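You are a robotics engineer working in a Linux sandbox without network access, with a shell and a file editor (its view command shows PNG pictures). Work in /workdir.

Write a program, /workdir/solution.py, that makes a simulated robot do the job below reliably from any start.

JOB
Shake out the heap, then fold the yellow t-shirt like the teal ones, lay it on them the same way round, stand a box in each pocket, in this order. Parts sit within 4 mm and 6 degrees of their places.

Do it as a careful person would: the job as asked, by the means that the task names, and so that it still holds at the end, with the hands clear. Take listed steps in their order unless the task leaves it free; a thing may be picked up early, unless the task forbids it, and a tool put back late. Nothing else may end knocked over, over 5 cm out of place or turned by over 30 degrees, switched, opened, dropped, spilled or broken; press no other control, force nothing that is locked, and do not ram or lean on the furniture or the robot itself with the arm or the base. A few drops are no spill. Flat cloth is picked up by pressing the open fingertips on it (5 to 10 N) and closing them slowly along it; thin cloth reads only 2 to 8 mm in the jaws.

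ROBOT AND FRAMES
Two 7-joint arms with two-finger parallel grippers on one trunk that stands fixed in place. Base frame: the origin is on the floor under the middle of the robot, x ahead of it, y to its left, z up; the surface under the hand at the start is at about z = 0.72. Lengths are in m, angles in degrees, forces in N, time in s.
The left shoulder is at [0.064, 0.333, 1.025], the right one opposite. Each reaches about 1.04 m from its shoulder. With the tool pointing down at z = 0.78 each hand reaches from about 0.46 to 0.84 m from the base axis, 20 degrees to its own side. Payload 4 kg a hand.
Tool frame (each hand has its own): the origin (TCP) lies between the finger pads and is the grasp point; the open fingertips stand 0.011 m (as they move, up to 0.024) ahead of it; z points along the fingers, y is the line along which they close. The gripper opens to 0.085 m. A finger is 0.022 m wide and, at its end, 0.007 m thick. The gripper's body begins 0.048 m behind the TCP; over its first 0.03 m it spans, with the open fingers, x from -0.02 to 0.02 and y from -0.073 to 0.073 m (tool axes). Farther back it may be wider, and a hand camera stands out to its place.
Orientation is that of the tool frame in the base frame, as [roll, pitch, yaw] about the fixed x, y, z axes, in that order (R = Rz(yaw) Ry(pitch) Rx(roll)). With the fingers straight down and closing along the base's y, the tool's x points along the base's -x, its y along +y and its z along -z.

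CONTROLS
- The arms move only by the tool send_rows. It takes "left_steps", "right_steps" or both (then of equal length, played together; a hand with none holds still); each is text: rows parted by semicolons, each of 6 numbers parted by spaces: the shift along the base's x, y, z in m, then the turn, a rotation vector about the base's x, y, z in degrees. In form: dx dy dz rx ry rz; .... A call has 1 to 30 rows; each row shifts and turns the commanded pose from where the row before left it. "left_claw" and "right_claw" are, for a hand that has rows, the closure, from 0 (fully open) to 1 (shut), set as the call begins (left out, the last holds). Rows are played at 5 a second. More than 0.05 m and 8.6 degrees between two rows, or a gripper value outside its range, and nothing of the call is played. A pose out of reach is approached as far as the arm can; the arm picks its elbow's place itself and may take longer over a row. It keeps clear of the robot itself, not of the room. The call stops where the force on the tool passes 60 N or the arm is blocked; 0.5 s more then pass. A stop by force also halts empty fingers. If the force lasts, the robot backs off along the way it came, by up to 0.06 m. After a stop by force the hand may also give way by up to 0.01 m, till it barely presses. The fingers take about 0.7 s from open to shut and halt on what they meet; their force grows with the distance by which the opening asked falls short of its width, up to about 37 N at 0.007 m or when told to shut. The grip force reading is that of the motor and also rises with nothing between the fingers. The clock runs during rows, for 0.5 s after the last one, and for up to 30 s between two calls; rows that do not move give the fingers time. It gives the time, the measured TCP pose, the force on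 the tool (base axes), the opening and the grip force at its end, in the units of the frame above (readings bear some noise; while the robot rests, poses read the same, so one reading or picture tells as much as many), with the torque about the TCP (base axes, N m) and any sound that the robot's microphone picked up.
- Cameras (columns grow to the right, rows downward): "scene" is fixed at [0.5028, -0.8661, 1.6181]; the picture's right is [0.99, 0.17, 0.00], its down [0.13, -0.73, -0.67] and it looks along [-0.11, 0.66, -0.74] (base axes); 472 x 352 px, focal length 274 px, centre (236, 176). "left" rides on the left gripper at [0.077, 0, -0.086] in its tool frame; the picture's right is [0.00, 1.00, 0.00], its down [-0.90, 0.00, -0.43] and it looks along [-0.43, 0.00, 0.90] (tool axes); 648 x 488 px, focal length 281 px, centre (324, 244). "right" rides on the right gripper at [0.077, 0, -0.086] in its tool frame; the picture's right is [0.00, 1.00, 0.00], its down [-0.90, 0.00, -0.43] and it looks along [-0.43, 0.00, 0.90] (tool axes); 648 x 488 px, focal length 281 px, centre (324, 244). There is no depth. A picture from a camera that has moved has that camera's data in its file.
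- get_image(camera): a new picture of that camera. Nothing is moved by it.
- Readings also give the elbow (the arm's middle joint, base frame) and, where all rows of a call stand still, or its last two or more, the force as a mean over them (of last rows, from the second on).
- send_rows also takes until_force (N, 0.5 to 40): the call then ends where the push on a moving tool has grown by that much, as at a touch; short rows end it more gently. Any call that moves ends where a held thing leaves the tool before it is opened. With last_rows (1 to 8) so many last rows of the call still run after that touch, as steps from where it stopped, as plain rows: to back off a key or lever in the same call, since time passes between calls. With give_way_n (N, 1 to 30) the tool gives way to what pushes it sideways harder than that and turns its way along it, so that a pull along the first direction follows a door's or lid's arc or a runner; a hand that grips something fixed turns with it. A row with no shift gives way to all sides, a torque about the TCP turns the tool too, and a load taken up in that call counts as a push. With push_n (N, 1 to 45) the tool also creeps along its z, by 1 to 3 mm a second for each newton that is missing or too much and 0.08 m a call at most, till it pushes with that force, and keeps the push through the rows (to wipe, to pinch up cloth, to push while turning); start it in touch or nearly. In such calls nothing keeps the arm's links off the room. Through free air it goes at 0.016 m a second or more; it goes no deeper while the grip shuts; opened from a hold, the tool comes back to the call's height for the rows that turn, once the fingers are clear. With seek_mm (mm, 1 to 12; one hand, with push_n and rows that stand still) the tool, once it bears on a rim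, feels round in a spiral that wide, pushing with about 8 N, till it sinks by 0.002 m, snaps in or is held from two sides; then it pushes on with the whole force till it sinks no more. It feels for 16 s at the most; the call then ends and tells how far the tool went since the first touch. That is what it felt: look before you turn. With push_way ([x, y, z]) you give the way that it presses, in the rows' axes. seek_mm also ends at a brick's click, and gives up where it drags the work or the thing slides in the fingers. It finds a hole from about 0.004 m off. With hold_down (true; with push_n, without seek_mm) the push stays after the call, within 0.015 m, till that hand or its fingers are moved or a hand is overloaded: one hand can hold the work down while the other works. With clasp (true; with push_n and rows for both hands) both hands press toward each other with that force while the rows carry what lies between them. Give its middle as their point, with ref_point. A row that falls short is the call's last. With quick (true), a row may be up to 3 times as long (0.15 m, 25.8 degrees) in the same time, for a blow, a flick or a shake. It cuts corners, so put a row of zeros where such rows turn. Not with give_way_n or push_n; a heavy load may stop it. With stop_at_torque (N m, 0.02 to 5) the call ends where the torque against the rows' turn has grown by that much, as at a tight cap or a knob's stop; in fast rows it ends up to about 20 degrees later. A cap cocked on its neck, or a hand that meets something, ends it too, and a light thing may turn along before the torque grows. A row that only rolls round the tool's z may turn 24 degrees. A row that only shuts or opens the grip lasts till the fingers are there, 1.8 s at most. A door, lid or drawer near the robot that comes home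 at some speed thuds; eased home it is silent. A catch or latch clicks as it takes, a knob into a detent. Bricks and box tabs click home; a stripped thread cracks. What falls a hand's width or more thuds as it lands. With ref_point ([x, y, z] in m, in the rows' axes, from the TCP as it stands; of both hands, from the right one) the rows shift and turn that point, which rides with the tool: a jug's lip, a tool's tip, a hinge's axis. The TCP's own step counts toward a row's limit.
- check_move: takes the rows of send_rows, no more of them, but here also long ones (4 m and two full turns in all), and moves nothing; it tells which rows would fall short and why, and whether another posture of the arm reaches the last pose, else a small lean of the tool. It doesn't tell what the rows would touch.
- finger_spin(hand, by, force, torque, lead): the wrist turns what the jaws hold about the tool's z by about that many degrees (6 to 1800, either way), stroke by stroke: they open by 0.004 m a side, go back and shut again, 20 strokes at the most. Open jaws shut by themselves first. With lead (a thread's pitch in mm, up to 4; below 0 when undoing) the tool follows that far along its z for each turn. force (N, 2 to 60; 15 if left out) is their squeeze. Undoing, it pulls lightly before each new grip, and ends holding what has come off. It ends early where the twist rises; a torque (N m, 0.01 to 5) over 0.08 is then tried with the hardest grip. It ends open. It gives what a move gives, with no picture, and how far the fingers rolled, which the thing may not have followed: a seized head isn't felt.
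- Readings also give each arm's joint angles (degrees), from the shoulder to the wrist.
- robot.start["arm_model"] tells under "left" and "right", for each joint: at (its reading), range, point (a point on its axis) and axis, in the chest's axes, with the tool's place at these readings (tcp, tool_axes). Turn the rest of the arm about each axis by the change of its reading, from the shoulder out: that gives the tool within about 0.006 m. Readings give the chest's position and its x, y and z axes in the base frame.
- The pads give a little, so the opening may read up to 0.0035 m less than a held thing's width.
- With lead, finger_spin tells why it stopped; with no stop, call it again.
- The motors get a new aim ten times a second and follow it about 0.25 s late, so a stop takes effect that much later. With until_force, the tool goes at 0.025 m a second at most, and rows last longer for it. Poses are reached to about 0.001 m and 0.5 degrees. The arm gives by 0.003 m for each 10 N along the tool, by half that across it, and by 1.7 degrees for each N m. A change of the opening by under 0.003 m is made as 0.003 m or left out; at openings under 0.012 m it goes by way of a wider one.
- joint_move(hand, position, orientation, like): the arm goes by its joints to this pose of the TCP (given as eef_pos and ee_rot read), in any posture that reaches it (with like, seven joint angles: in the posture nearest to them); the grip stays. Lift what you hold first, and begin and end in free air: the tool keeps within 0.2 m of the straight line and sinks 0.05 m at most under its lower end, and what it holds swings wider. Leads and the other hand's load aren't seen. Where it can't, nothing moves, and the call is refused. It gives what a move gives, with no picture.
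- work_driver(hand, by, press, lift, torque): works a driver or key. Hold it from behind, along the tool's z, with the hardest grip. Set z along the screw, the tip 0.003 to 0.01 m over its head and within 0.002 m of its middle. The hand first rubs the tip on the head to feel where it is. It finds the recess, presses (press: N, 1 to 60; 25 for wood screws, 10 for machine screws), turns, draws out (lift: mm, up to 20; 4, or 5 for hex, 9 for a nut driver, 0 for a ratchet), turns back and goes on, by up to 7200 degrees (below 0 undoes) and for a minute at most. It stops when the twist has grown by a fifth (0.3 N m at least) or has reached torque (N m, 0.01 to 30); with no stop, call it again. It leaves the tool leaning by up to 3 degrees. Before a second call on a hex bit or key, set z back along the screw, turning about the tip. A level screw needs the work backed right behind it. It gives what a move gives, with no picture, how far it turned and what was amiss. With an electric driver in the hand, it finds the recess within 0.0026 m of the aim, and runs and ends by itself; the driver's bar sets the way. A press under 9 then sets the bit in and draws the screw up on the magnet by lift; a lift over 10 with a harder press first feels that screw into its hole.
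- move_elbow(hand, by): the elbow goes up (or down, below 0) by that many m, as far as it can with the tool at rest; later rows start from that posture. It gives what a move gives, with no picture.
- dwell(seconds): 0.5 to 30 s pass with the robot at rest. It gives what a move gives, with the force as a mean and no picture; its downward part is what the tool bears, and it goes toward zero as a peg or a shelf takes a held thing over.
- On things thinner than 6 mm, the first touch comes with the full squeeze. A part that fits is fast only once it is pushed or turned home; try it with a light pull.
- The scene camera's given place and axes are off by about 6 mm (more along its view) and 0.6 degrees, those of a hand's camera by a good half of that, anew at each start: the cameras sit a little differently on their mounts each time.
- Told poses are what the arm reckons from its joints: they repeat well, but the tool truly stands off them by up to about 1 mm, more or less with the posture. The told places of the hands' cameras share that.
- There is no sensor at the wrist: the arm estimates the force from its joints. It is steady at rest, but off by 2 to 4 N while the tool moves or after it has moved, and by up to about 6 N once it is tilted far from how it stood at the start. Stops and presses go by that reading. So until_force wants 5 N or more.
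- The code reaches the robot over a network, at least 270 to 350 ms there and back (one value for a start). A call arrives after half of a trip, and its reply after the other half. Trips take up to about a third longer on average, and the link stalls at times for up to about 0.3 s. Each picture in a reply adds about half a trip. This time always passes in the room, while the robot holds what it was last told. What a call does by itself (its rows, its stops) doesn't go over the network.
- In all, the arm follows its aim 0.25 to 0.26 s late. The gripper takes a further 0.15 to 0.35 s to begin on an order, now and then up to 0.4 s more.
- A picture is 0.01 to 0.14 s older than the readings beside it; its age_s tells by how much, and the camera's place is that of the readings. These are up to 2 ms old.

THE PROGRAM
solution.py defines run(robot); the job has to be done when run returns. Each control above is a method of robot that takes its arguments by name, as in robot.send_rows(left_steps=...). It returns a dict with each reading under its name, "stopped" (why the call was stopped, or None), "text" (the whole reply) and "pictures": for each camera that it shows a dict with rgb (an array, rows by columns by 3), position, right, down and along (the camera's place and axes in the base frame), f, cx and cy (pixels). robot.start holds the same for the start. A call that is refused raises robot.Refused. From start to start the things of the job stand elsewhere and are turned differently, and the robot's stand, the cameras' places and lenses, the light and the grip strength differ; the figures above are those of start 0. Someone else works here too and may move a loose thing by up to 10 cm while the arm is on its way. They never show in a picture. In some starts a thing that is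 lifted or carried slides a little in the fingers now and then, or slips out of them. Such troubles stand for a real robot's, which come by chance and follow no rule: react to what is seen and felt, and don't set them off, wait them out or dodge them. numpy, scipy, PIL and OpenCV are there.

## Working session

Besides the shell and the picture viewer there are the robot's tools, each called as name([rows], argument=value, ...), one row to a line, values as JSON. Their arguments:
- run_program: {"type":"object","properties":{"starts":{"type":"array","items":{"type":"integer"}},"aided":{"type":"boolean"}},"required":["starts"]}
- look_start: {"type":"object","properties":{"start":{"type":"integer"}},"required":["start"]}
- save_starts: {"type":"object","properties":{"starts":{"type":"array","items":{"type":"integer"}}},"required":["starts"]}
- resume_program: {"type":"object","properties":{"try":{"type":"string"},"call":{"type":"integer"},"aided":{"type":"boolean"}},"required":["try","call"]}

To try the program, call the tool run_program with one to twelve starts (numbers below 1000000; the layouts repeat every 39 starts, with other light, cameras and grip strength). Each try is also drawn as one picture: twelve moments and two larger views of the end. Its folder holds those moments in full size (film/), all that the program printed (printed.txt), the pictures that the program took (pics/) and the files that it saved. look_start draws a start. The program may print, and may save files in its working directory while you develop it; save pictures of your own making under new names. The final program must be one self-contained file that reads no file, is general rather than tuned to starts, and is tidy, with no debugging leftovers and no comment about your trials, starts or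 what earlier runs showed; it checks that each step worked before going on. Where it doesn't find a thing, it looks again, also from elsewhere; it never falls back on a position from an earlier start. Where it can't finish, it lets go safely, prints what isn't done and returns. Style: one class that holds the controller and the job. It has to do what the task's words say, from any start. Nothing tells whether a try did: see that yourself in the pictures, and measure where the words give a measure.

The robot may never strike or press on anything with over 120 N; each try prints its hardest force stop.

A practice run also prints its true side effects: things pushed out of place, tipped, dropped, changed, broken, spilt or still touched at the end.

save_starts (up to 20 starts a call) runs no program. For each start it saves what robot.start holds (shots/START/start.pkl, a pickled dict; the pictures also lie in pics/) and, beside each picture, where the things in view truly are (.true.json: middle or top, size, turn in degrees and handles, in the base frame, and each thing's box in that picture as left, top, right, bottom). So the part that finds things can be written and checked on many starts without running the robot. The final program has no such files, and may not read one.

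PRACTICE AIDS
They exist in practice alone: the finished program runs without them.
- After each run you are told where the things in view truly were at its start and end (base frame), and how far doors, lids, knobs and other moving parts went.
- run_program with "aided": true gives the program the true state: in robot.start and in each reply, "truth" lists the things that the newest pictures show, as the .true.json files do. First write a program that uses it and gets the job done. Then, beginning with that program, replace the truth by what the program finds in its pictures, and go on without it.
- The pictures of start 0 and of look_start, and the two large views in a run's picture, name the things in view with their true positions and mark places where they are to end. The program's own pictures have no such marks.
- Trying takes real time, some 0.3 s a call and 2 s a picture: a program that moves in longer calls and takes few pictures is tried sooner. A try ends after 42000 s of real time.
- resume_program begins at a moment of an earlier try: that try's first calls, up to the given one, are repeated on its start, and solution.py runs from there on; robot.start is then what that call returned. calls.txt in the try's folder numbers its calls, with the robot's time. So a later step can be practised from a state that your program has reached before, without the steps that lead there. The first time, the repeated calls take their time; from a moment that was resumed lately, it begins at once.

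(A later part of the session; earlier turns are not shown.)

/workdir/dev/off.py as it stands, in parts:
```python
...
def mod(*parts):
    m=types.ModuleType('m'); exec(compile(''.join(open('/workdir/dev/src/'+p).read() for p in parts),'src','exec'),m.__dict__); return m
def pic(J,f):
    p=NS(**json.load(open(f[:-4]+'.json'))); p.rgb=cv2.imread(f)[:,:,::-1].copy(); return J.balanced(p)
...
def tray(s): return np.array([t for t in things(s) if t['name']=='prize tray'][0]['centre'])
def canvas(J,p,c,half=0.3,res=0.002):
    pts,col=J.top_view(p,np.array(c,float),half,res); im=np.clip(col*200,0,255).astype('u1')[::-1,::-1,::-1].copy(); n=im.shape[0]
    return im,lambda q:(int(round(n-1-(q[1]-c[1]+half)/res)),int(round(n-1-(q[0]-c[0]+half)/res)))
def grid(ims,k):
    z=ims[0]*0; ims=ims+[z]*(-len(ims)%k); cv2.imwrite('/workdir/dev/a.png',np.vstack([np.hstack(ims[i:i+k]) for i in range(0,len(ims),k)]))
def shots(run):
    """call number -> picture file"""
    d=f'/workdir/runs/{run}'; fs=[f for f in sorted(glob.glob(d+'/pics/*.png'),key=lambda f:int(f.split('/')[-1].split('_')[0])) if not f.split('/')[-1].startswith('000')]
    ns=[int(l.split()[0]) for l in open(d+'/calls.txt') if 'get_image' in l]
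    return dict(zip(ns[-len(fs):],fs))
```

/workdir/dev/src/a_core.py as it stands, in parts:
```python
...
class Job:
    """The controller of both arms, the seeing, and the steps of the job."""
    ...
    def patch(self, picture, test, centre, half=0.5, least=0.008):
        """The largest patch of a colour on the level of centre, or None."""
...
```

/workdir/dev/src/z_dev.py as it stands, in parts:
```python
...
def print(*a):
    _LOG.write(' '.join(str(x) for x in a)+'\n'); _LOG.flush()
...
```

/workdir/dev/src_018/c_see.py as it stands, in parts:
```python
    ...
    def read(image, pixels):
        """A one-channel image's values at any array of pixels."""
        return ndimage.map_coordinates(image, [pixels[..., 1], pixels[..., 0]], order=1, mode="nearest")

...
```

```bash
cd /workdir; cat dev/src/z_dev.py dev/src/x4.py dev/mk.sh dev/ed.py dev/off.py dev/fv.py dev/seq.py dev/cl.py dev/v.py; ls; ls dev
```

```text
import time
_LOG=open('log.txt','w')
def print(*a):
    _LOG.write(' '.join(str(x) for x in a)+'\n'); _LOG.flush()
KEYS={(-0.047, 0.536): 0, (0.01, 0.445): 1, (0.2, 0.506): 2, (0.042, 0.401): 3, (0.012, 0.524): 4, (0.072, 0.533): 5, (-0.071, 0.522): 6, (-0.01, 0.455): 7, (0.005, 0.472): 8, (0.039, 0.489): 9, (0.009, 0.47): 10, (0.063, 0.451): 11, (0.074, 0.523): 12, (0.065, 0.47): 13, (-0.041, 0.434): 14, (0.039, 0.44): 15, (-0.017, 0.471): 16, (0.019, 0.491): 17, (-0.008, 0.472): 18, (0.05, 0.449): 19, (0.041, 0.488): 20, (-0.079, 0.208): 21, (-0.003, 0.499): 22, (0.087, 0.497): 23, (0.002, 0.47): 24, (0.026, 0.421): 25, (-0.032, 0.334): 26, (0.015, 0.464): 27, (0.08, 0.499): 28, (0.066, 0.458): 29, (-0.003, 0.545): 30, (-0.051, 0.468): 31, (0.115, 0.452): 32, (0.021, 0.519): 33, (0.071, 0.527): 34, (0.058, 0.494): 35, (0.021, 0.497): 36, (-0.029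, 0.523): 37, (0.0, 0.448): 38}
class Spy:
    def __init__(s,r): s.r=r; s.start=r.start; s.Refused=r.Refused; s.n=0; s.cloth=True; s.truth=r.start.get('truth')
    def __getattr__(s,k):
        def f(**a):
            s.n+=1; o=getattr(s.r,k)(**a)
            if k=='get_image':
                s.truth=o.get('truth'); T=[t for t in s.truth or [] if t['name'].startswith('yellow')]
                T and s.cloth and print('  #%d pic'%s.n,a['camera'],'open',T[0]['lies_open'],'top',T[0]['top_z'],'mid',T[0]['centre'],'size',np.linalg.norm(np.diff(np.array(T[0]['corners'])[:3,:2],axis=0),axis=1).round(3),'neck',T[0]['neck'],*([T[0]['corners']] if T[0]['top_z']>.78 and T[0]['lies_open']>.22 else []))
            else:
                odd=[q[:60] for q in o if 'out of reach' in q or 'short' in q]
                if odd or o['stopped'] and 'as was asked' not in o['stopped']: print('  #%d !!'%s.n,odd,(o['stopped'] or '')[:90],*[np.round(o[h+'_joint angles']).astype(int).tolist() for h in HANDS])
            return o
        return f
class Dev(Job):
    def note(s,tag):
        o=s.now; print('#%d t=%.0f'%(s.robot.n,o['time']),tag,*['| %s %s F%s gap %.4f j%s'%(h[0],np.round(s.pose(h)*[1e3,1e3,1e3,1,1,1]).astype(int).tolist(),np.round(o[h+'_wrist_force']).astype(int).tolist(),o[h+'_finger_gap'],np.round(o[h+'_joint angles'][2::2]+o[h+'_joint angles'][5:6]).astype(int).tolist()) for h in HANDS if o[h+'_finger_gap']<0.075])
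    def held(s,prior,box,grasp):
        import pickle
        T=[t for t in s.robot.truth or [] if t['name']=='wafer cube box']; q=min(T,key=lambda q:np.linalg.norm(q['centre']-box.centre)) if T else None
        s.dump=getattr(s,'dump',[])+[dict(n=s.robot.n,prior=prior,box=box,grasp=SimpleNamespace(**vars(grasp)),pose=s.pose('right'),true=q,mount=s.mount['right'],block=s.block)]; pickle.dump(s.dump,open('held.pkl','wb'))
        R=s.frame(s.pose('right')[3:])
        s.note(f"held {((box.centre-prior.centre)@R*1e3).round(1)} {Rotation.from_matrix(R.T@box.axes@prior.axes.T@R).as_rotvec(degrees=True).round(0)} {box.share:.2f} "+(f"err {((box.centre-q['centre'])@R*1e3).round(1)} tilt {np.degrees(np.arccos(box.axes[2,2])):.0f}/{q['tilt']}" if q else ''))
    def report(s,box,cost,grasp,goal):
        T=[t for t in s.robot.truth or [] if t['name']=='wafer cube box']; e=''
        if T: q=min(T,key=lambda q:np.linalg.norm(q['centre']-box.centre)); e='err %s yaw %d truetilt %d'%(((box.centre-q['centre'])*1e3).round(1),s.wrap(s.azimuth(box.axes[:,0])-q['yaw'],180),q['tilt'])
        print('box',box.centre.round(3),'tilt %d share %.2f'%(np.degrees(np.arccos(box.axes[2,2])),box.share),e,'cost %.0f'%cost,*([] if goal is None else [goal.pocket,round(grasp.width,3),*[np.round(s.as_pose(*s.tool_for(b,grasp))*[1e3,1e3,1e3,1,1,1]).astype(int).tolist() for b in (box,goal)]]))
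def which(o): return min(KEYS.items(),key=lambda kv:abs(kv[0][0]-o['left_eef_pos'][1])+abs(kv[0][1]-o['right_eef_pos'][0]))[1]
def resumed(robot,tx,ty,**v):
    j=Dev(Spy(robot)); j.v=v; j.collar=X; j.pile=np.array([tx+0.052,ty+0.003,PILE_TOP]); front=j.pile[0]-0.255
    j.near=float(np.clip(0.31,front+0.005,front+0.04)); j.area=np.array([j.near+BODY_LENGTH/2,j.pile[1]+0.45,TABLE]); return j
def run(robot):
    j=Dev(Spy(robot)); k=[14,6,7,26,2,11,21,27,3,24,25,31].index(which(j.now))
    j.v=dict(turns=8,sleeve=[(.008,.035,.016,.025),(.03,.035,.012,.04),(.008,.024,.012,.04)][k%3],lay=[(.045,.016,.008,.04,0.02),(.06,.024,.008,.055,0.02),(.036,.012,.006,.03,0.014),(.045,.016,.002,.05,0.014)][k//3])
    print(j.v)
    try:
        j.survey(); j.lay_on_pile(*j.fold(*j.shake_out()))
    except j.Failed as e: print('FAILED',e); j.let_go()
    j.robot.cloth=False
    try: j.stand({'left':j.parked('left')}); j.fill_pockets()
    except j.Failed as e: print('FAILED',e)
    j.note('end')
#!/bin/bash
cd /workdir/dev/src; cat "$@" > /workdir/solution.py; python3 -m py_compile /workdir/solution.py
def sub(p,a,b):
    s=open(p).read(); assert s.count(a)==1,(p,a,s.count(a)); open(p,'w').write(s.replace(a,b))
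def between(p,a,b,new):
    s=open(p).read(); i=s.index(a); j=s.index(b,i) if b else len(s); open(p,'w').write(s[:i]+new+s[j:])
A,B,C,D,ZD=('/workdir/dev/src/'+n for n in ('a_core.py','b_cloth.py','c_see.py','d_boxes.py','z_dev.py'))
import sys,types,json,glob,cv2,numpy as np
from types import SimpleNamespace as NS
def mod(*parts):
    m=types.ModuleType('m'); exec(compile(''.join(open('/workdir/dev/src/'+p).read() for p in parts),'src','exec'),m.__dict__); return m
def pic(J,f):
    p=NS(**json.load(open(f[:-4]+'.json'))); p.rgb=cv2.imread(f)[:,:,::-1].copy(); return J.balanced(p)
def things(s): return json.load(open(f'/workdir/shots/{s%39}/pics/000_scene.true.json'))['things']
def tray(s): return np.array([t for t in things(s) if t['name']=='prize tray'][0]['centre'])
def canvas(J,p,c,half=0.3,res=0.002):
    pts,col=J.top_view(p,np.array(c,float),half,res); im=np.clip(col*200,0,255).astype('u1')[::-1,::-1,::-1].copy(); n=im.shape[0]
    return im,lambda q:(int(round(n-1-(q[1]-c[1]+half)/res)),int(round(n-1-(q[0]-c[0]+half)/res)))
def grid(ims,k):
    z=ims[0]*0; ims=ims+[z]*(-len(ims)%k); cv2.imwrite('/workdir/dev/a.png',np.vstack([np.hstack(ims[i:i+k]) for i in range(0,len(ims),k)]))
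def shots(run):
    """call number -> picture file"""
    d=f'/workdir/runs/{run}'; fs=[f for f in sorted(glob.glob(d+'/pics/*.png'),key=lambda f:int(f.split('/')[-1].split('_')[0])) if not f.split('/')[-1].startswith('000')]
    ns=[int(l.split()[0]) for l in open(d+'/calls.txt') if 'get_image' in l]
    return dict(zip(ns[-len(fs):],fs))
from off import *
import re
# fv.py run starts : flat, side1, side2, packet, on pile (top), side view
J=mod('a_core.py').Job(NS(start={})); ims=[]; n=190
for s in sys.argv[2].split(','):
    run=f'{sys.argv[1]}_start{s}'; S=shots(run); t=tray(int(s)); L=open(f'../runs/{run}/log.txt').read().split('\n'); r=[]
    ks=[int(l.split()[0][1:]) for l in L if ' u+ ' in l][-4:]
    for k in ks:
        p=pic(J,S[k]); sh=J.patch(p,J.is_yellow,np.array([t[0]+0.05,t[1]+0.45,0.722]),0.7); h=.25 if sh.area>.055 else .16
        r.append(cv2.resize(canvas(J,p,sh.centre,h,h/n)[0],(n,n),interpolation=cv2.INTER_AREA))
    r+=[r[0]*0]*(4-len(r))
    for k in [int(l.split()[0][1:]) for l in L if 'on pile' in l][:2]:
        r.append(cv2.resize(canvas(J,pic(J,S[k]),[t[0]+.057,t[1],.78],.16,.001)[0],(n,n),interpolation=cv2.INTER_AREA))
        p=pic(J,S[min(q for q in S if q>k)]); c=J.project(p,np.array([t[0]+.057,t[1],.78])); r.append(cv2.resize(cv2.getRectSubPix(p.rgb[:,:,::-1].copy(),(250,250),(float(c[0]),float(c[1]))),(n,n),interpolation=cv2.INTER_AREA))
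    cv2.putText(r[0],s,(2,12),0,.45,(0,0,200),1); ims+=r+[r[0]*0]*(8-len(r))
grid(ims,8)
from off import *
# seq.py run starts [first] [count] [res] [cam]
n=sys.argv[1]; S=sys.argv[2].split(','); k0=int(sys.argv[3]) if len(sys.argv)>3 else 1; k=int(sys.argv[4]) if len(sys.argv)>4 else 9
res=float(sys.argv[5]) if len(sys.argv)>5 else 0.003; cam=sys.argv[6] if len(sys.argv)>6 else 'left'
J=mod('a_core.py').Job(NS(start={})); ims=[]
for s in S:
    t=tray(int(s)); r=[]
    fs=sorted(glob.glob(f'../runs/{n}_start{s}/pics/*{cam}.png'))
    for f in (fs[k0:k0+k] if k0>=0 else fs[k0:][:k]):
        p=pic(J,f); sh=J.patch(p,J.is_yellow,np.array([t[0]+0.05,t[1]+0.5,0.722]),0.7)
        c=sh.centre if sh and (sh.area<0.055) else [t[0]+0.05,t[1]+0.44,0.722]
        im,px=canvas(J,p,c,0.31,res); cv2.putText(im,s+' #'+f.split('/')[-1][:3],(2,12),0,0.45,(0,0,200),1); r.append(im)
    ims+=r+[r[0]*0]*(k-len(r))
grid(ims,k)
import sys,glob,re
for d in sorted(glob.glob(f'../runs/{sys.argv[1]}_start*'),key=lambda d:int(d.split('start')[1])):
    o=[]
    for l in open(d+'/log.txt'):
        l=l.strip()
        if 'calib' in l: break
        m=re.match(r'#(\d+) t=\S+ state last=(\S+) area=(\S+) up=(\S+) (neck)?.*?(cover=\S+)?$',l)
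        if m: o.append(f"{m[1]}:{m[2][:4]}({m[3][2:]}{'U' if m[4]=='True' else ''}{'N' if m[5] else ''}{'H'+m[6][8:10] if m[6] else ''})")
        elif 'packet' in l: o.append('PACKET')
        elif 'on pile' in l: o.append(l[l.index('on pile')+3:])
        elif '!!' in l: o.append('!'+l.split()[0]+re.sub(r'\[[-\d, ]*\]?','',l.split('!!')[1])[:50].strip())
        elif not l.startswith(('#','{','reset')): o.append('<'+l[:44]+'>')
    print(d.split('start')[1],' '.join(o))
from off import *
# v.py run : all pictures of a (resumed) run; hand pictures as top views, scene pictures cropped
d=glob.glob(f'../runs/{sys.argv[1]}_start*')[0]; s=int(d.split('start')[1]); t=tray(s); J=mod('a_core.py').Job(NS(start={})); ims=[]
res=float(sys.argv[2]) if len(sys.argv)>2 else 0.0016
for f in sorted(glob.glob(d+'/pics/*.png'))[int(sys.argv[3]) if len(sys.argv)>3 else 0:]:
    if f.split('/')[-1].startswith('000'): continue
    p=pic(J,f); n=int(round(0.6/res))
    if 'scene' in f or p.position[2]<1.0:
        c=J.project(p,np.array([t[0]+0.05,t[1]+0.3,0.8])) if 'scene' in f else np.array([324,244]); r=90 if 'scene' in f else 240
        im=cv2.resize(cv2.getRectSubPix(p.rgb[:,:,::-1].copy(),(2*r,2*r),(float(c[0]),float(c[1]))),(n,n),interpolation=cv2.INTER_CUBIC)
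    elif 'right' in f: im=cv2.resize(canvas(J,p,[t[0]+0.057,t[1],0.775],0.17,res/2)[0],(n,n))
    else: im=cv2.resize(canvas(J,p,[t[0]+0.03,t[1]+0.45,0.722],0.3,res)[0],(n,n))
    cv2.putText(im,f.split('/')[-1][:-4],(2,12),0,0.45,(0,0,200),1); ims.append(im)
grid(ims,min(len(ims),5))
__pycache__
dev
pics
runs
shots
solution.py
start0
a.png
b.png
cl.py
e1.py
e2.py
e3.py
e4.py
e5.py
ed.py
fake.py
fv.py
lib.py
m_left_0.png
m_left_12.png
m_left_24.png
m_left_36.png
m_right_0.png
m_right_12.png
m_right_24.png
m_right_36.png
m_scene_0.png
m_scene_12.png
m_scene_24.png
m_scene_36.png
mk.sh
mont.py
n1.py
n2.py
n3.py
n4.py
off.py
ortho.py
p1.py
p10.py
p11.py
p12.py
p1b.py
p2.py
p3.py
p4.py
p5.py
p6.py
p7.py
p8.py
p9.py
rel.py
seq.py
sheet.py
shirts.pkl
src
src_010
src_015
src_018
t1.py
t2.py
tops.py
u.py
v.py
```

View /workdir/dev/a.png

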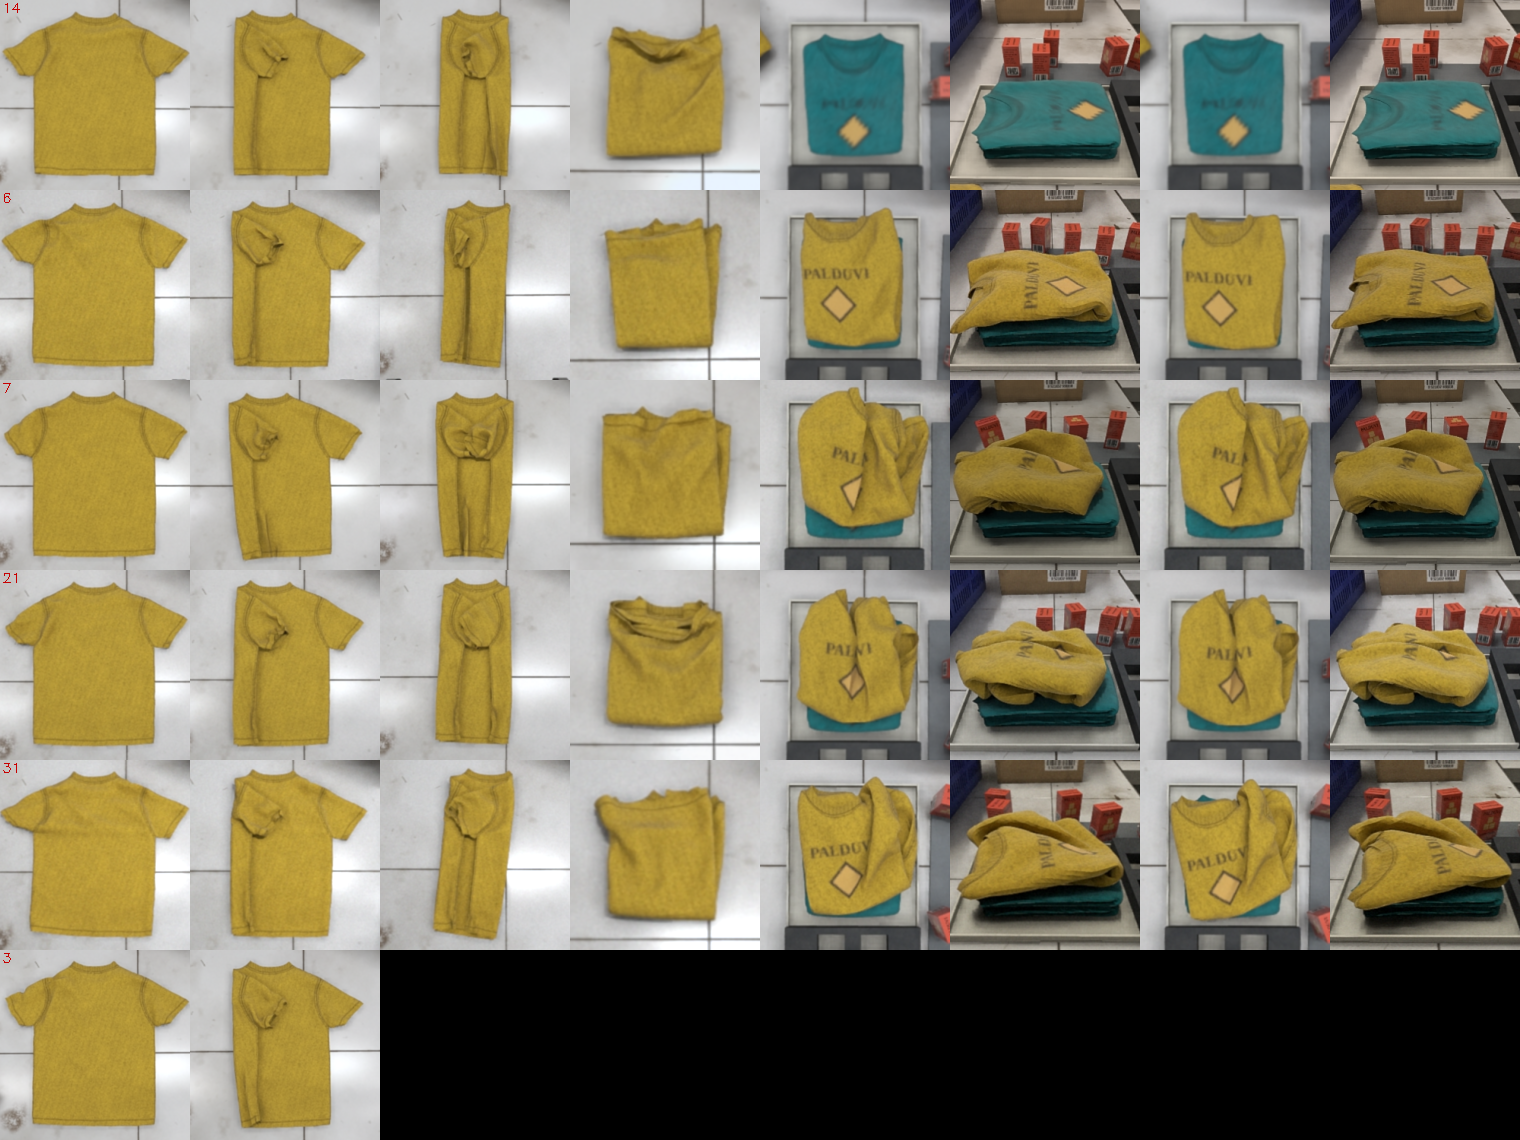

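```bash
cd /workdir/dev; cat > r1.py <<'E'
from off import *
L=np.array([0.062,0.332,1.025]); R=L*[1,-1,1]; rows=[]
for s in range(39):
    t=tray(s); p=t+[0.057,0.002,0]
    a=np.linalg.norm([p[0]+0.11,p[1]+0.075,0.98]-L); b=np.linalg.norm([p[0]-0.09,p[1]+0.075,0.79]-L); c=np.linalg.norm([p[0]+0.09,p[1]+0.075,0.79]-L)
    rows.append((round(a,2),round(b,2),round(c,2),s,t[:2].round(2).tolist()))
for r in sorted(rows): print(*r)
E
python3 r1.py; grep -l "last=hem" ../runs/01[01]*/log.txt; grep -h "last=hem" ../runs/01[01]*/log.txt | cut -c1-150 | head -30; grep -h -E "pic left|u\+" ../runs/019_start{14,6,7}/log.txt | cut -c1-130 | head -50
```

```text
0.66 0.55 0.68 2 [0.46, -0.08]
0.75 0.65 0.77 13 [0.46, -0.23]
0.75 0.65 0.77 20 [0.46, -0.23]
0.78 0.68 0.8 4 [0.51, -0.23]
0.78 0.68 0.8 12 [0.51, -0.23]
0.78 0.68 0.8 17 [0.51, -0.23]
0.78 0.68 0.8 19 [0.51, -0.23]
0.78 0.68 0.8 23 [0.51, -0.23]
0.78 0.68 0.8 29 [0.51, -0.23]
0.78 0.68 0.8 33 [0.51, -0.23]
0.78 0.68 0.8 34 [0.51, -0.23]
0.78 0.69 0.8 8 [0.46, -0.28]
0.78 0.69 0.8 9 [0.46, -0.28]
0.78 0.69 0.8 35 [0.46, -0.28]
0.78 0.69 0.8 38 [0.46, -0.28]
0.8 0.68 0.81 32 [0.56, -0.18]
0.81 0.73 0.83 0 [0.46, -0.33]
0.81 0.73 0.83 30 [0.46, -0.33]
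0.82 0.72 0.83 3 [0.51, -0.28]
0.82 0.72 0.83 27 [0.51, -0.28]
0.82 0.72 0.83 28 [0.51, -0.28]
0.82 0.75 0.84 6 [0.41, -0.38]
0.82 0.75 0.84 31 [0.41, -0.38]
0.82 0.75 0.84 37 [0.41, -0.38]
0.85 0.75 0.87 1 [0.56, -0.28]
0.85 0.75 0.87 5 [0.56, -0.28]
0.85 0.75 0.87 10 [0.56, -0.28]
0.85 0.75 0.87 14 [0.51, -0.33]
0.85 0.75 0.87 15 [0.56, -0.28]
0.85 0.75 0.87 18 [0.56, -0.28]
0.85 0.75 0.87 22 [0.56, -0.28]
0.85 0.75 0.87 25 [0.51, -0.33]
0.85 0.75 0.87 36 [0.51, -0.33]
0.85 0.77 0.87 7 [0.46, -0.38]
0.87 0.75 0.88 11 [0.61, -0.23]
0.89 0.78 0.9 16 [0.56, -0.33]
0.89 0.79 0.9 26 [0.51, -0.38]
0.92 0.82 0.94 24 [0.56, -0.38]
1.01 0.94 1.02 21 [0.46, -0.58]
../runs/010_start14/log.txt
../runs/010_start27/log.txt
../runs/010_start35/log.txt
../runs/010_start38/log.txt
../runs/011_start11/log.txt
../runs/011_start13/log.txt
../runs/011_start14/log.txt
../runs/011_start2/log.txt
../runs/011_start21/log.txt
../runs/011_start25/log.txt
../runs/011_start27/log.txt
../runs/011_start28/log.txt
../runs/011_start6/log.txt
../runs/011_start8/log.txt
../runs/011_start9/log.txt
#42 t=119 state last=hem area=0.134 miss=[0.005 0.003] rough=0.002 w=0.314 skew=0.03 cover=0.993 print=0.000
#42 t=118 state last=hem area=0.137 miss=[0.009 0.004] rough=0.005 w=0.297 skew=0.01 cover=0.999 print=0.000
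#42 t=116 state last=hem area=0.135 miss=[0.005 0.013] rough=0.001 w=0.311 skew=0.03 cover=0.978 print=0.078
#54 t=150 state last=hem area=0.132 miss=[0.015 0.001] rough=0.002 w=0.305 skew=0.00 cover=0.981 print=0.000
#42 t=119 state last=hem area=0.128 miss=[0.006 0.003] rough=0.002 w=0.304 skew=0.02 cover=0.978 print=0.078
#56 t=154 state last=hem area=0.136 miss=[0.004 0.001] rough=0.001 w=0.315 skew=0.02 cover=0.994 print=0.000
#40 t=110 state last=hem area=0.133 miss=[0.012 0.006] rough=0.001 w=0.306 skew=0.02 cover=0.958 print=0.078
#52 t=146 state last=hem area=0.136 neck=0.0021 miss=[0.007 0.001] rough=0.003 w=0.308 skew=0.02 cover=0.987 print=0.079
#40 t=120 state last=hem area=0.127 neck=0.0015 miss=[0.004 0.007] rough=0.002 w=0.305 skew=0.06 cover=0.947 print=0.079
#40 t=116 state last=hem area=0.134 neck=0.0015 miss=[0.008 0.015] rough=0.002 w=0.308 skew=0.03 cover=0.989 print=0.076
#60 t=175 state last=hem area=0.130 miss=[0.001 0.008] rough=0.002 w=0.313 skew=0.06 cover=0.921 print=0.077
#40 t=119 state last=hem area=0.125 neck=0.0025 miss=[0.013 0.006] rough=0.004 w=0.312 skew=0.05 cover=0.972 print=0.079
#40 t=127 state last=hem area=0.128 neck=0.0033 miss=[0.007 0.012] rough=0.002 w=0.304 skew=0.00 cover=0.978 print=0.078
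#60 t=187 state last=hem area=0.132 neck=0.0025 miss=[0.006 0.009] rough=0.002 w=0.304 skew=0.02 cover=0.987 print=0.080
#40 t=114 state last=hem area=0.132 neck=0.0021 miss=[0.006 0.001] rough=0.003 w=0.317 skew=0.03 cover=0.961 print=0.087
#40 t=121 state last=hem area=0.133 miss=[0.004 0.006] rough=0.002 w=0.326 skew=0.02 cover=0.932 print=0.084
#50 t=148 state last=hem area=0.135 neck=0.0017 miss=[0.001 0.006] rough=0.003 w=0.321 skew=0.01 cover=0.979 print=0.082
#40 t=117 state last=hem area=0.136 miss=[0.01 0.01] rough=0.003 w=0.317 skew=0.02 cover=0.995 print=0.081
#52 t=145 state last=hem area=0.139 neck=0.0012 miss=[0.003 0.008] rough=0.001 w=0.319 skew=0.01 cover=1.000 print=0.085
#40 t=120 state last=hem area=0.120 neck=0.0026 miss=[0.002 0.003] rough=0.004 w=0.301 skew=0.03 cover=0.903 print=0.074
#40 t=127 state last=hem area=0.133 miss=[0.01  0.015] rough=0.002 w=0.315 skew=0.00 cover=0.964 print=0.075
#50 t=154 state last=hem area=0.139 neck=0.0011 miss=[0.014 0.007] rough=0.002 w=0.312 skew=0.03 cover=0.999 print=0.076
#40 t=124 state last=hem area=0.133 miss=[0.003 0.011] rough=0.002 w=0.321 skew=0.02 cover=0.957 print=0.083
#50 t=154 state last=hem area=0.138 neck=0.0010 miss=[0.002 0.006] rough=0.002 w=0.323 skew=0.04 cover=0.990 print=0.084
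  #6 pic left open 0.21 top 0.831 mid [0.763, 0.504, 0.752] size [0.09  0.223] neck [0.768, 0.591, 0.725]
  #8 pic left open 0.21 top 0.831 mid [0.763, 0.504, 0.752] size [0.09  0.223] neck [0.768, 0.591, 0.725]
  #18 pic left open 0.37 top 0.773 mid [0.496, 0.125, 0.736] size [0.047 0.423] neck [0.564, 0.126, 0.734]
  #31 pic left open 0.69 top 0.759 mid [0.515, 0.12, 0.728] size [0.245 0.315] neck [0.624, 0.126, 0.722]
  #41 pic left open 0.37 top 0.777 mid [0.532, 0.093, 0.737] size [0.011 0.449] neck [0.597, 0.135, 0.722]
  #54 pic left open 0.66 top 0.746 mid [0.519, 0.119, 0.726] size [0.502 0.238] neck [0.642, 0.121, 0.722]
  #62 pic left open 0.95 top 0.737 mid [0.599, 0.115, 0.724] size [0.482 0.331] neck [0.791, 0.114, 0.722]
#62 t=184 v -0.002 0.423 u+ [157, 159, 157, 159, 159, 160, 224, 239, 168] u- [154, 156, 156, 154, 156, 157, 225, 239, 156]
  #71 pic left open 0.76 top 0.742 mid [0.595, 0.094, 0.725] size [0.344 0.416] neck [0.79, 0.117, 0.722]
#71 t=206 v -0.006 0.423 u+ [101, 101, 101, 101, 99, 99, 99, 100, 99] u- [146, 148, 148, 147, 148, 156, 225, 231, 151]
  #80 pic left open 0.52 top 0.753 mid [0.593, 0.116, 0.727] size [0.166 0.413] neck [0.79, 0.111, 0.722]
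#80 t=236 v -0.008 0.422 u+ [97, 97, 97, 95, 93, 93, 93, 92, 91] u- [80, 82, 86, 87, 88, 88, 87, 85, 81]
  #88 pic left open 0.26 top 0.763 mid [0.67, 0.114, 0.733] size [0.163 0.204] neck [0.774, 0.108, 0.722]
#88 t=257 v 0.199 0.415 u+ [97, 95, 94, 94, 95] u- [92, 94, 96, 91, 91]
  #105 pic left open 0.18 top 0.808 mid [0.675, -0.084, 0.752] size [0.094 0.149] neck [0.645, -0.042, 0.722]
  #111 pic left open 0.18 top 0.808 mid [0.675, -0.084, 0.752] size [0.094 0.149] neck [0.645, -0.042, 0.722]
  #7 pic left open 0.21 top 0.831 mid [0.674, 0.443, 0.752] size [0.09  0.223] neck [0.67, 0.53, 0.725]
  #9 pic left open 0.21 top 0.831 mid [0.674, 0.443, 0.752] size [0.09  0.223] neck [0.67, 0.53, 0.725]
  #19 pic left open 0.43 top 0.752 mid [0.432, 0.069, 0.73] size [0.033 0.424] neck [0.513, 0.087, 0.722]
  #32 pic left open 0.72 top 0.752 mid [0.44, 0.071, 0.727] size [0.248 0.316] neck [0.57, 0.067, 0.722]
  #40 pic left open 0.95 top 0.742 mid [0.498, 0.076, 0.724] size [0.49  0.333] neck [0.688, 0.075, 0.722]
#40 t=108 v -0.003 0.422 u+ [157, 156, 156, 155, 156, 156, 221, 239, 171] u- [158, 157, 159, 158, 158, 158, 219, 240, 181]
  #49 pic left open 0.78 top 0.748 mid [0.494, 0.029, 0.725] size [0.354 0.407] neck [0.689, 0.048, 0.722]
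#49 t=139 v -0.005 0.423 u+ [67, 72, 71, 71, 72, 72, 73, 76, 78] u- [178, 179, 181, 180, 180, 185, 251, 268, 200]
  #58 pic left open 0.47 top 0.761 mid [0.492, 0.083, 0.728] size [0.402 0.158] neck [0.685, 0.047, 0.722]
#58 t=172 v -0.010 0.421 u+ [87, 88, 88, 85, 83, 82, 83, 83, 81] u- [66, 69, 71, 76, 76, 77, 79, 82, 82]
  #67 pic left open 0.26 top 0.759 mid [0.565, 0.078, 0.734] size [0.191 0.188] neck [0.672, 0.04, 0.722]
#67 t=201 v 0.196 0.411 u+ [80, 84, 89, 95, 98] u- [79, 85, 88, 88, 91]
  #85 pic left open 0.25 top 0.807 mid [0.475, -0.379, 0.782] size [0.146 0.219] neck [0.585, -0.352, 0.751] [[0.593, -0.44, 0.785
  #91 pic left open 0.25 top 0.808 mid [0.471, -0.381, 0.782] size [0.158 0.215] neck [0.584, -0.361, 0.757] [[0.58, -0.453, 0.788
  #6 pic left open 0.2 top 0.831 mid [0.708, 0.423, 0.752] size [0.09  0.223] neck [0.739, 0.504, 0.725]
  #8 pic left open 0.2 top 0.831 mid [0.708, 0.423, 0.752] size [0.09  0.223] neck [0.739, 0.504, 0.725]
  #18 pic left open 0.4 top 0.762 mid [0.483, 0.084, 0.731] size [0.042 0.42 ] neck [0.56, 0.087, 0.729]
  #31 pic left open 0.79 top 0.752 mid [0.483, 0.08, 0.726] size [0.275 0.316] neck [0.631, 0.079, 0.722]
  #39 pic left open 0.98 top 0.743 mid [0.541, 0.081, 0.724] size [0.469 0.333] neck [0.736, 0.083, 0.722]
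#39 t=116 v -0.001 0.427 u+ [157, 157, 157, 157, 156, 160, 224, 227, 172] u- [160, 160, 160, 160, 160, 161, 224, 242, 178]
  #48 pic left open 0.76 top 0.743 mid [0.536, 0.055, 0.725] size [0.342 0.414] neck [0.731, 0.087, 0.722]
#48 t=141 v -0.010 0.423 u+ [71, 79, 85, 89, 93, 97, 99, 102, 103] u- [162, 162, 162, 162, 161, 158, 220, 241, 189]
  #57 pic left open 0.55 top 0.759 mid [0.534, 0.087, 0.728] size [0.197 0.409] neck [0.729, 0.083, 0.722]
#57 t=169 v -0.009 0.421 u+ [87, 92, 95, 99, 99, 101, 103, 103, 103] u- [75, 84, 88, 90, 92, 92, 94, 96, 96]
  #65 pic left open 0.31 top 0.756 mid [0.607, 0.084, 0.732] size [0.193 0.199] neck [0.713, 0.07, 0.722]
#65 t=191 v 0.194 0.409 u+ [102, 103, 105, 103, 102] u- [96, 100, 104, 106, 102]
  #81 pic left open 0.27 top 0.824 mid [0.539, -0.382, 0.785] size [0.166 0.176] neck [0.615, -0.362, 0.781] [[0.629, -0.309, 0.77
  #87 pic left open 0.27 top 0.824 mid [0.539, -0.382, 0.785] size [0.165 0.176] neck [0.615, -0.362, 0.781] [[0.628, -0.309, 0.77
```

```bash
cd /workdir/dev; cat > h1.py <<'E'
from off import *
import re
J=mod('a_core.py').Job(NS(start={})); ims=[]
for d in sorted(glob.glob('../runs/01[01]_start*')):
    run=d.split('/')[-1]; s=int(run.split('start')[1]); t=tray(s); S=shots(run)
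    for l in open(d+'/log.txt'):
        if 'last=hem' in l:
            k=int(l.split()[0][1:]); k=max(q for q in S if q<=k and 'left' in S[q]); p=pic(J,S[k]); sh=J.patch(p,J.is_yellow,np.array([t[0]+0.05,t[1]+0.45,0.722]),0.7)
            im=canvas(J,p,sh.centre+[0.0,0,0],.28,.0026)[0]; cv2.putText(im,run.replace('_start',':')+'#%d'%k,(2,12),0,.45,(0,0,200),1); ims.append(im)
grid(ims,7)
E
python3 h1.py; sed -n '/def lay_by_hem/,/def /p' src_018/b_cloth.py
```

```text
    def lay_by_hem(self, hem):
        grasps = []
        for end in hem.ends:
            inward = self.unit(hem.origin - end)
            grasps.append((end + 0.02 * inward + 0.016 * hem.up, self.unit(inward + hem.up)))
        self.hang(grasps, 0.47, width=0.28)
        self.lay([(0.36, 0.47), (0.39, 0.42), (0.08, 0.06), (0.01, 0.012)])
        self.release(dict.fromkeys(HANDS, -0.025 * X))

    def draw_by_shoulders(self, shirt, neck):
```

View /workdir/dev/a.png

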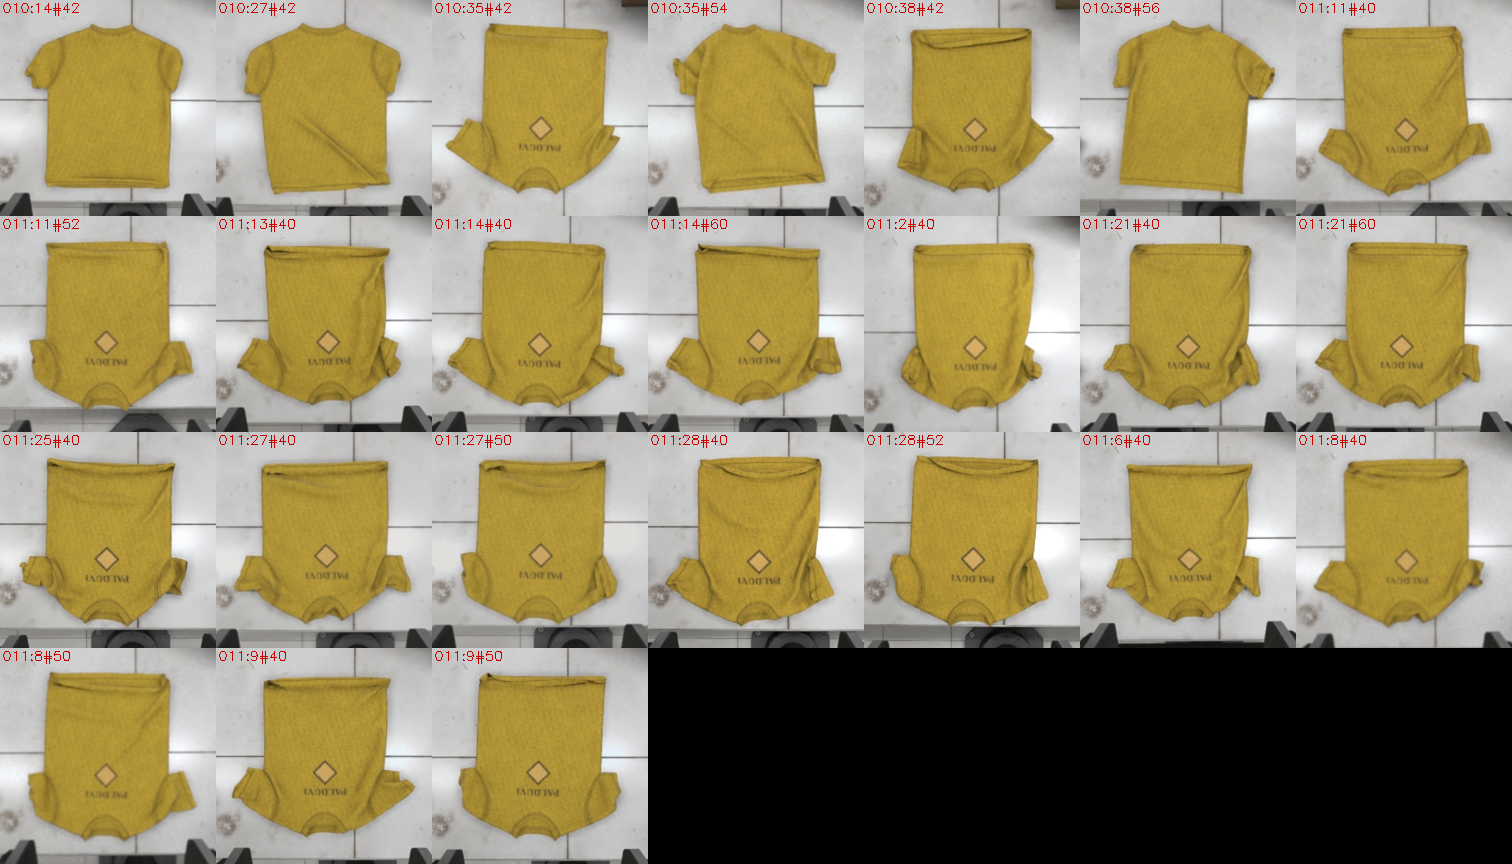

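```bash
cd /workdir/dev; cat > h2.py <<'E'
from off import *
import re
J=mod('a_core.py').Job(NS(start={})); A=[];B=[]
for d in sorted(glob.glob('../runs/019_start*')):
    run=d.split('/')[-1]; s=int(run.split('start')[1]); t=tray(s); S=shots(run)
    ks=[int(l.split()[0][1:]) for l in open(d+'/log.txt') if ' state ' in l][1:3]
    for k,L,(a,b) in zip(ks,(A,B),((50,190),(0,215))):
        k=max(q for q in S if q<=k and 'left' in S[q]); p=pic(J,S[k]); sh=J.patch(p,J.is_yellow,np.array([t[0]+0.05,t[1]+0.45,0.722]),0.7)
        im,px=canvas(J,p,sh.centre,.3,.0024); im=im[a:b+10].copy(); cv2.putText(im,'%d'%s,(2,12),0,.45,(0,0,200),1); L.append(im)
grid([np.vstack([a,b]) for a,b in zip(A,B)],6)
E
python3 h2.py
```

```text
(no output)
```

View /workdir/dev/a.png

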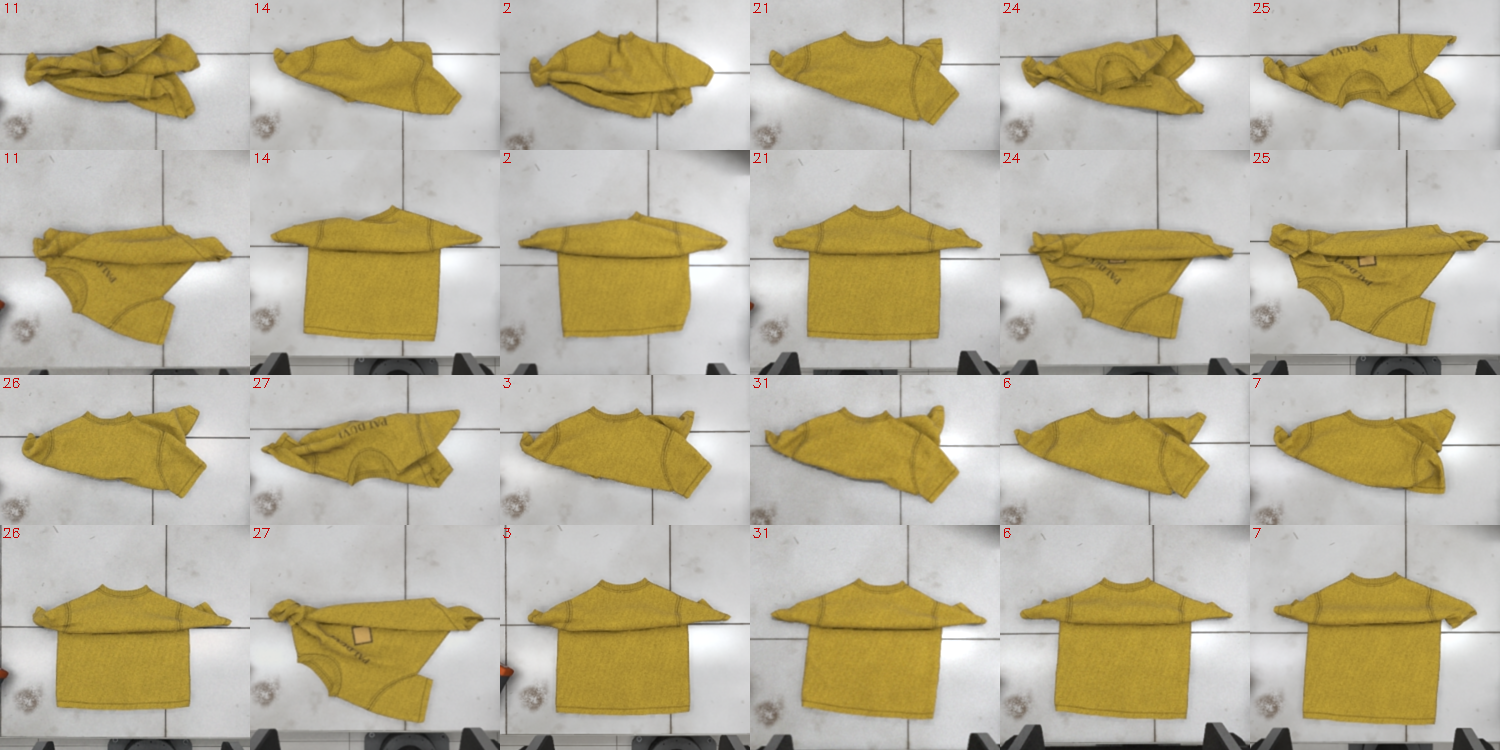

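```bash
cd /workdir/dev; cat > h3.py <<'E'
from off import *
J=mod('a_core.py').Job(NS(start={})); ims=[]
for j in (0,1,2):
  for s in (14,21,7,6,31):
    run=f'019_start{s}'; S=shots(run); t=tray(int(s)); L=open(f'../runs/{run}/log.txt').read().split('\n')
    k=[int(l.split()[0][1:]) for l in L if ' u+ ' in l][-4:][j]
    p=pic(J,S[k]); sh=J.patch(p,J.is_yellow,np.array([t[0]+0.05,t[1]+0.45,0.722]),0.7)
    c=np.array([sh.points[:,0].max()-0.11,t[1]+0.45+(0.15 if j==0 else 0),0.725])
    ims.append(canvas(J,p,c,.12,.0008)[0])
grid(ims,5)
E
python3 h3.py
```

```text
(no output)
```

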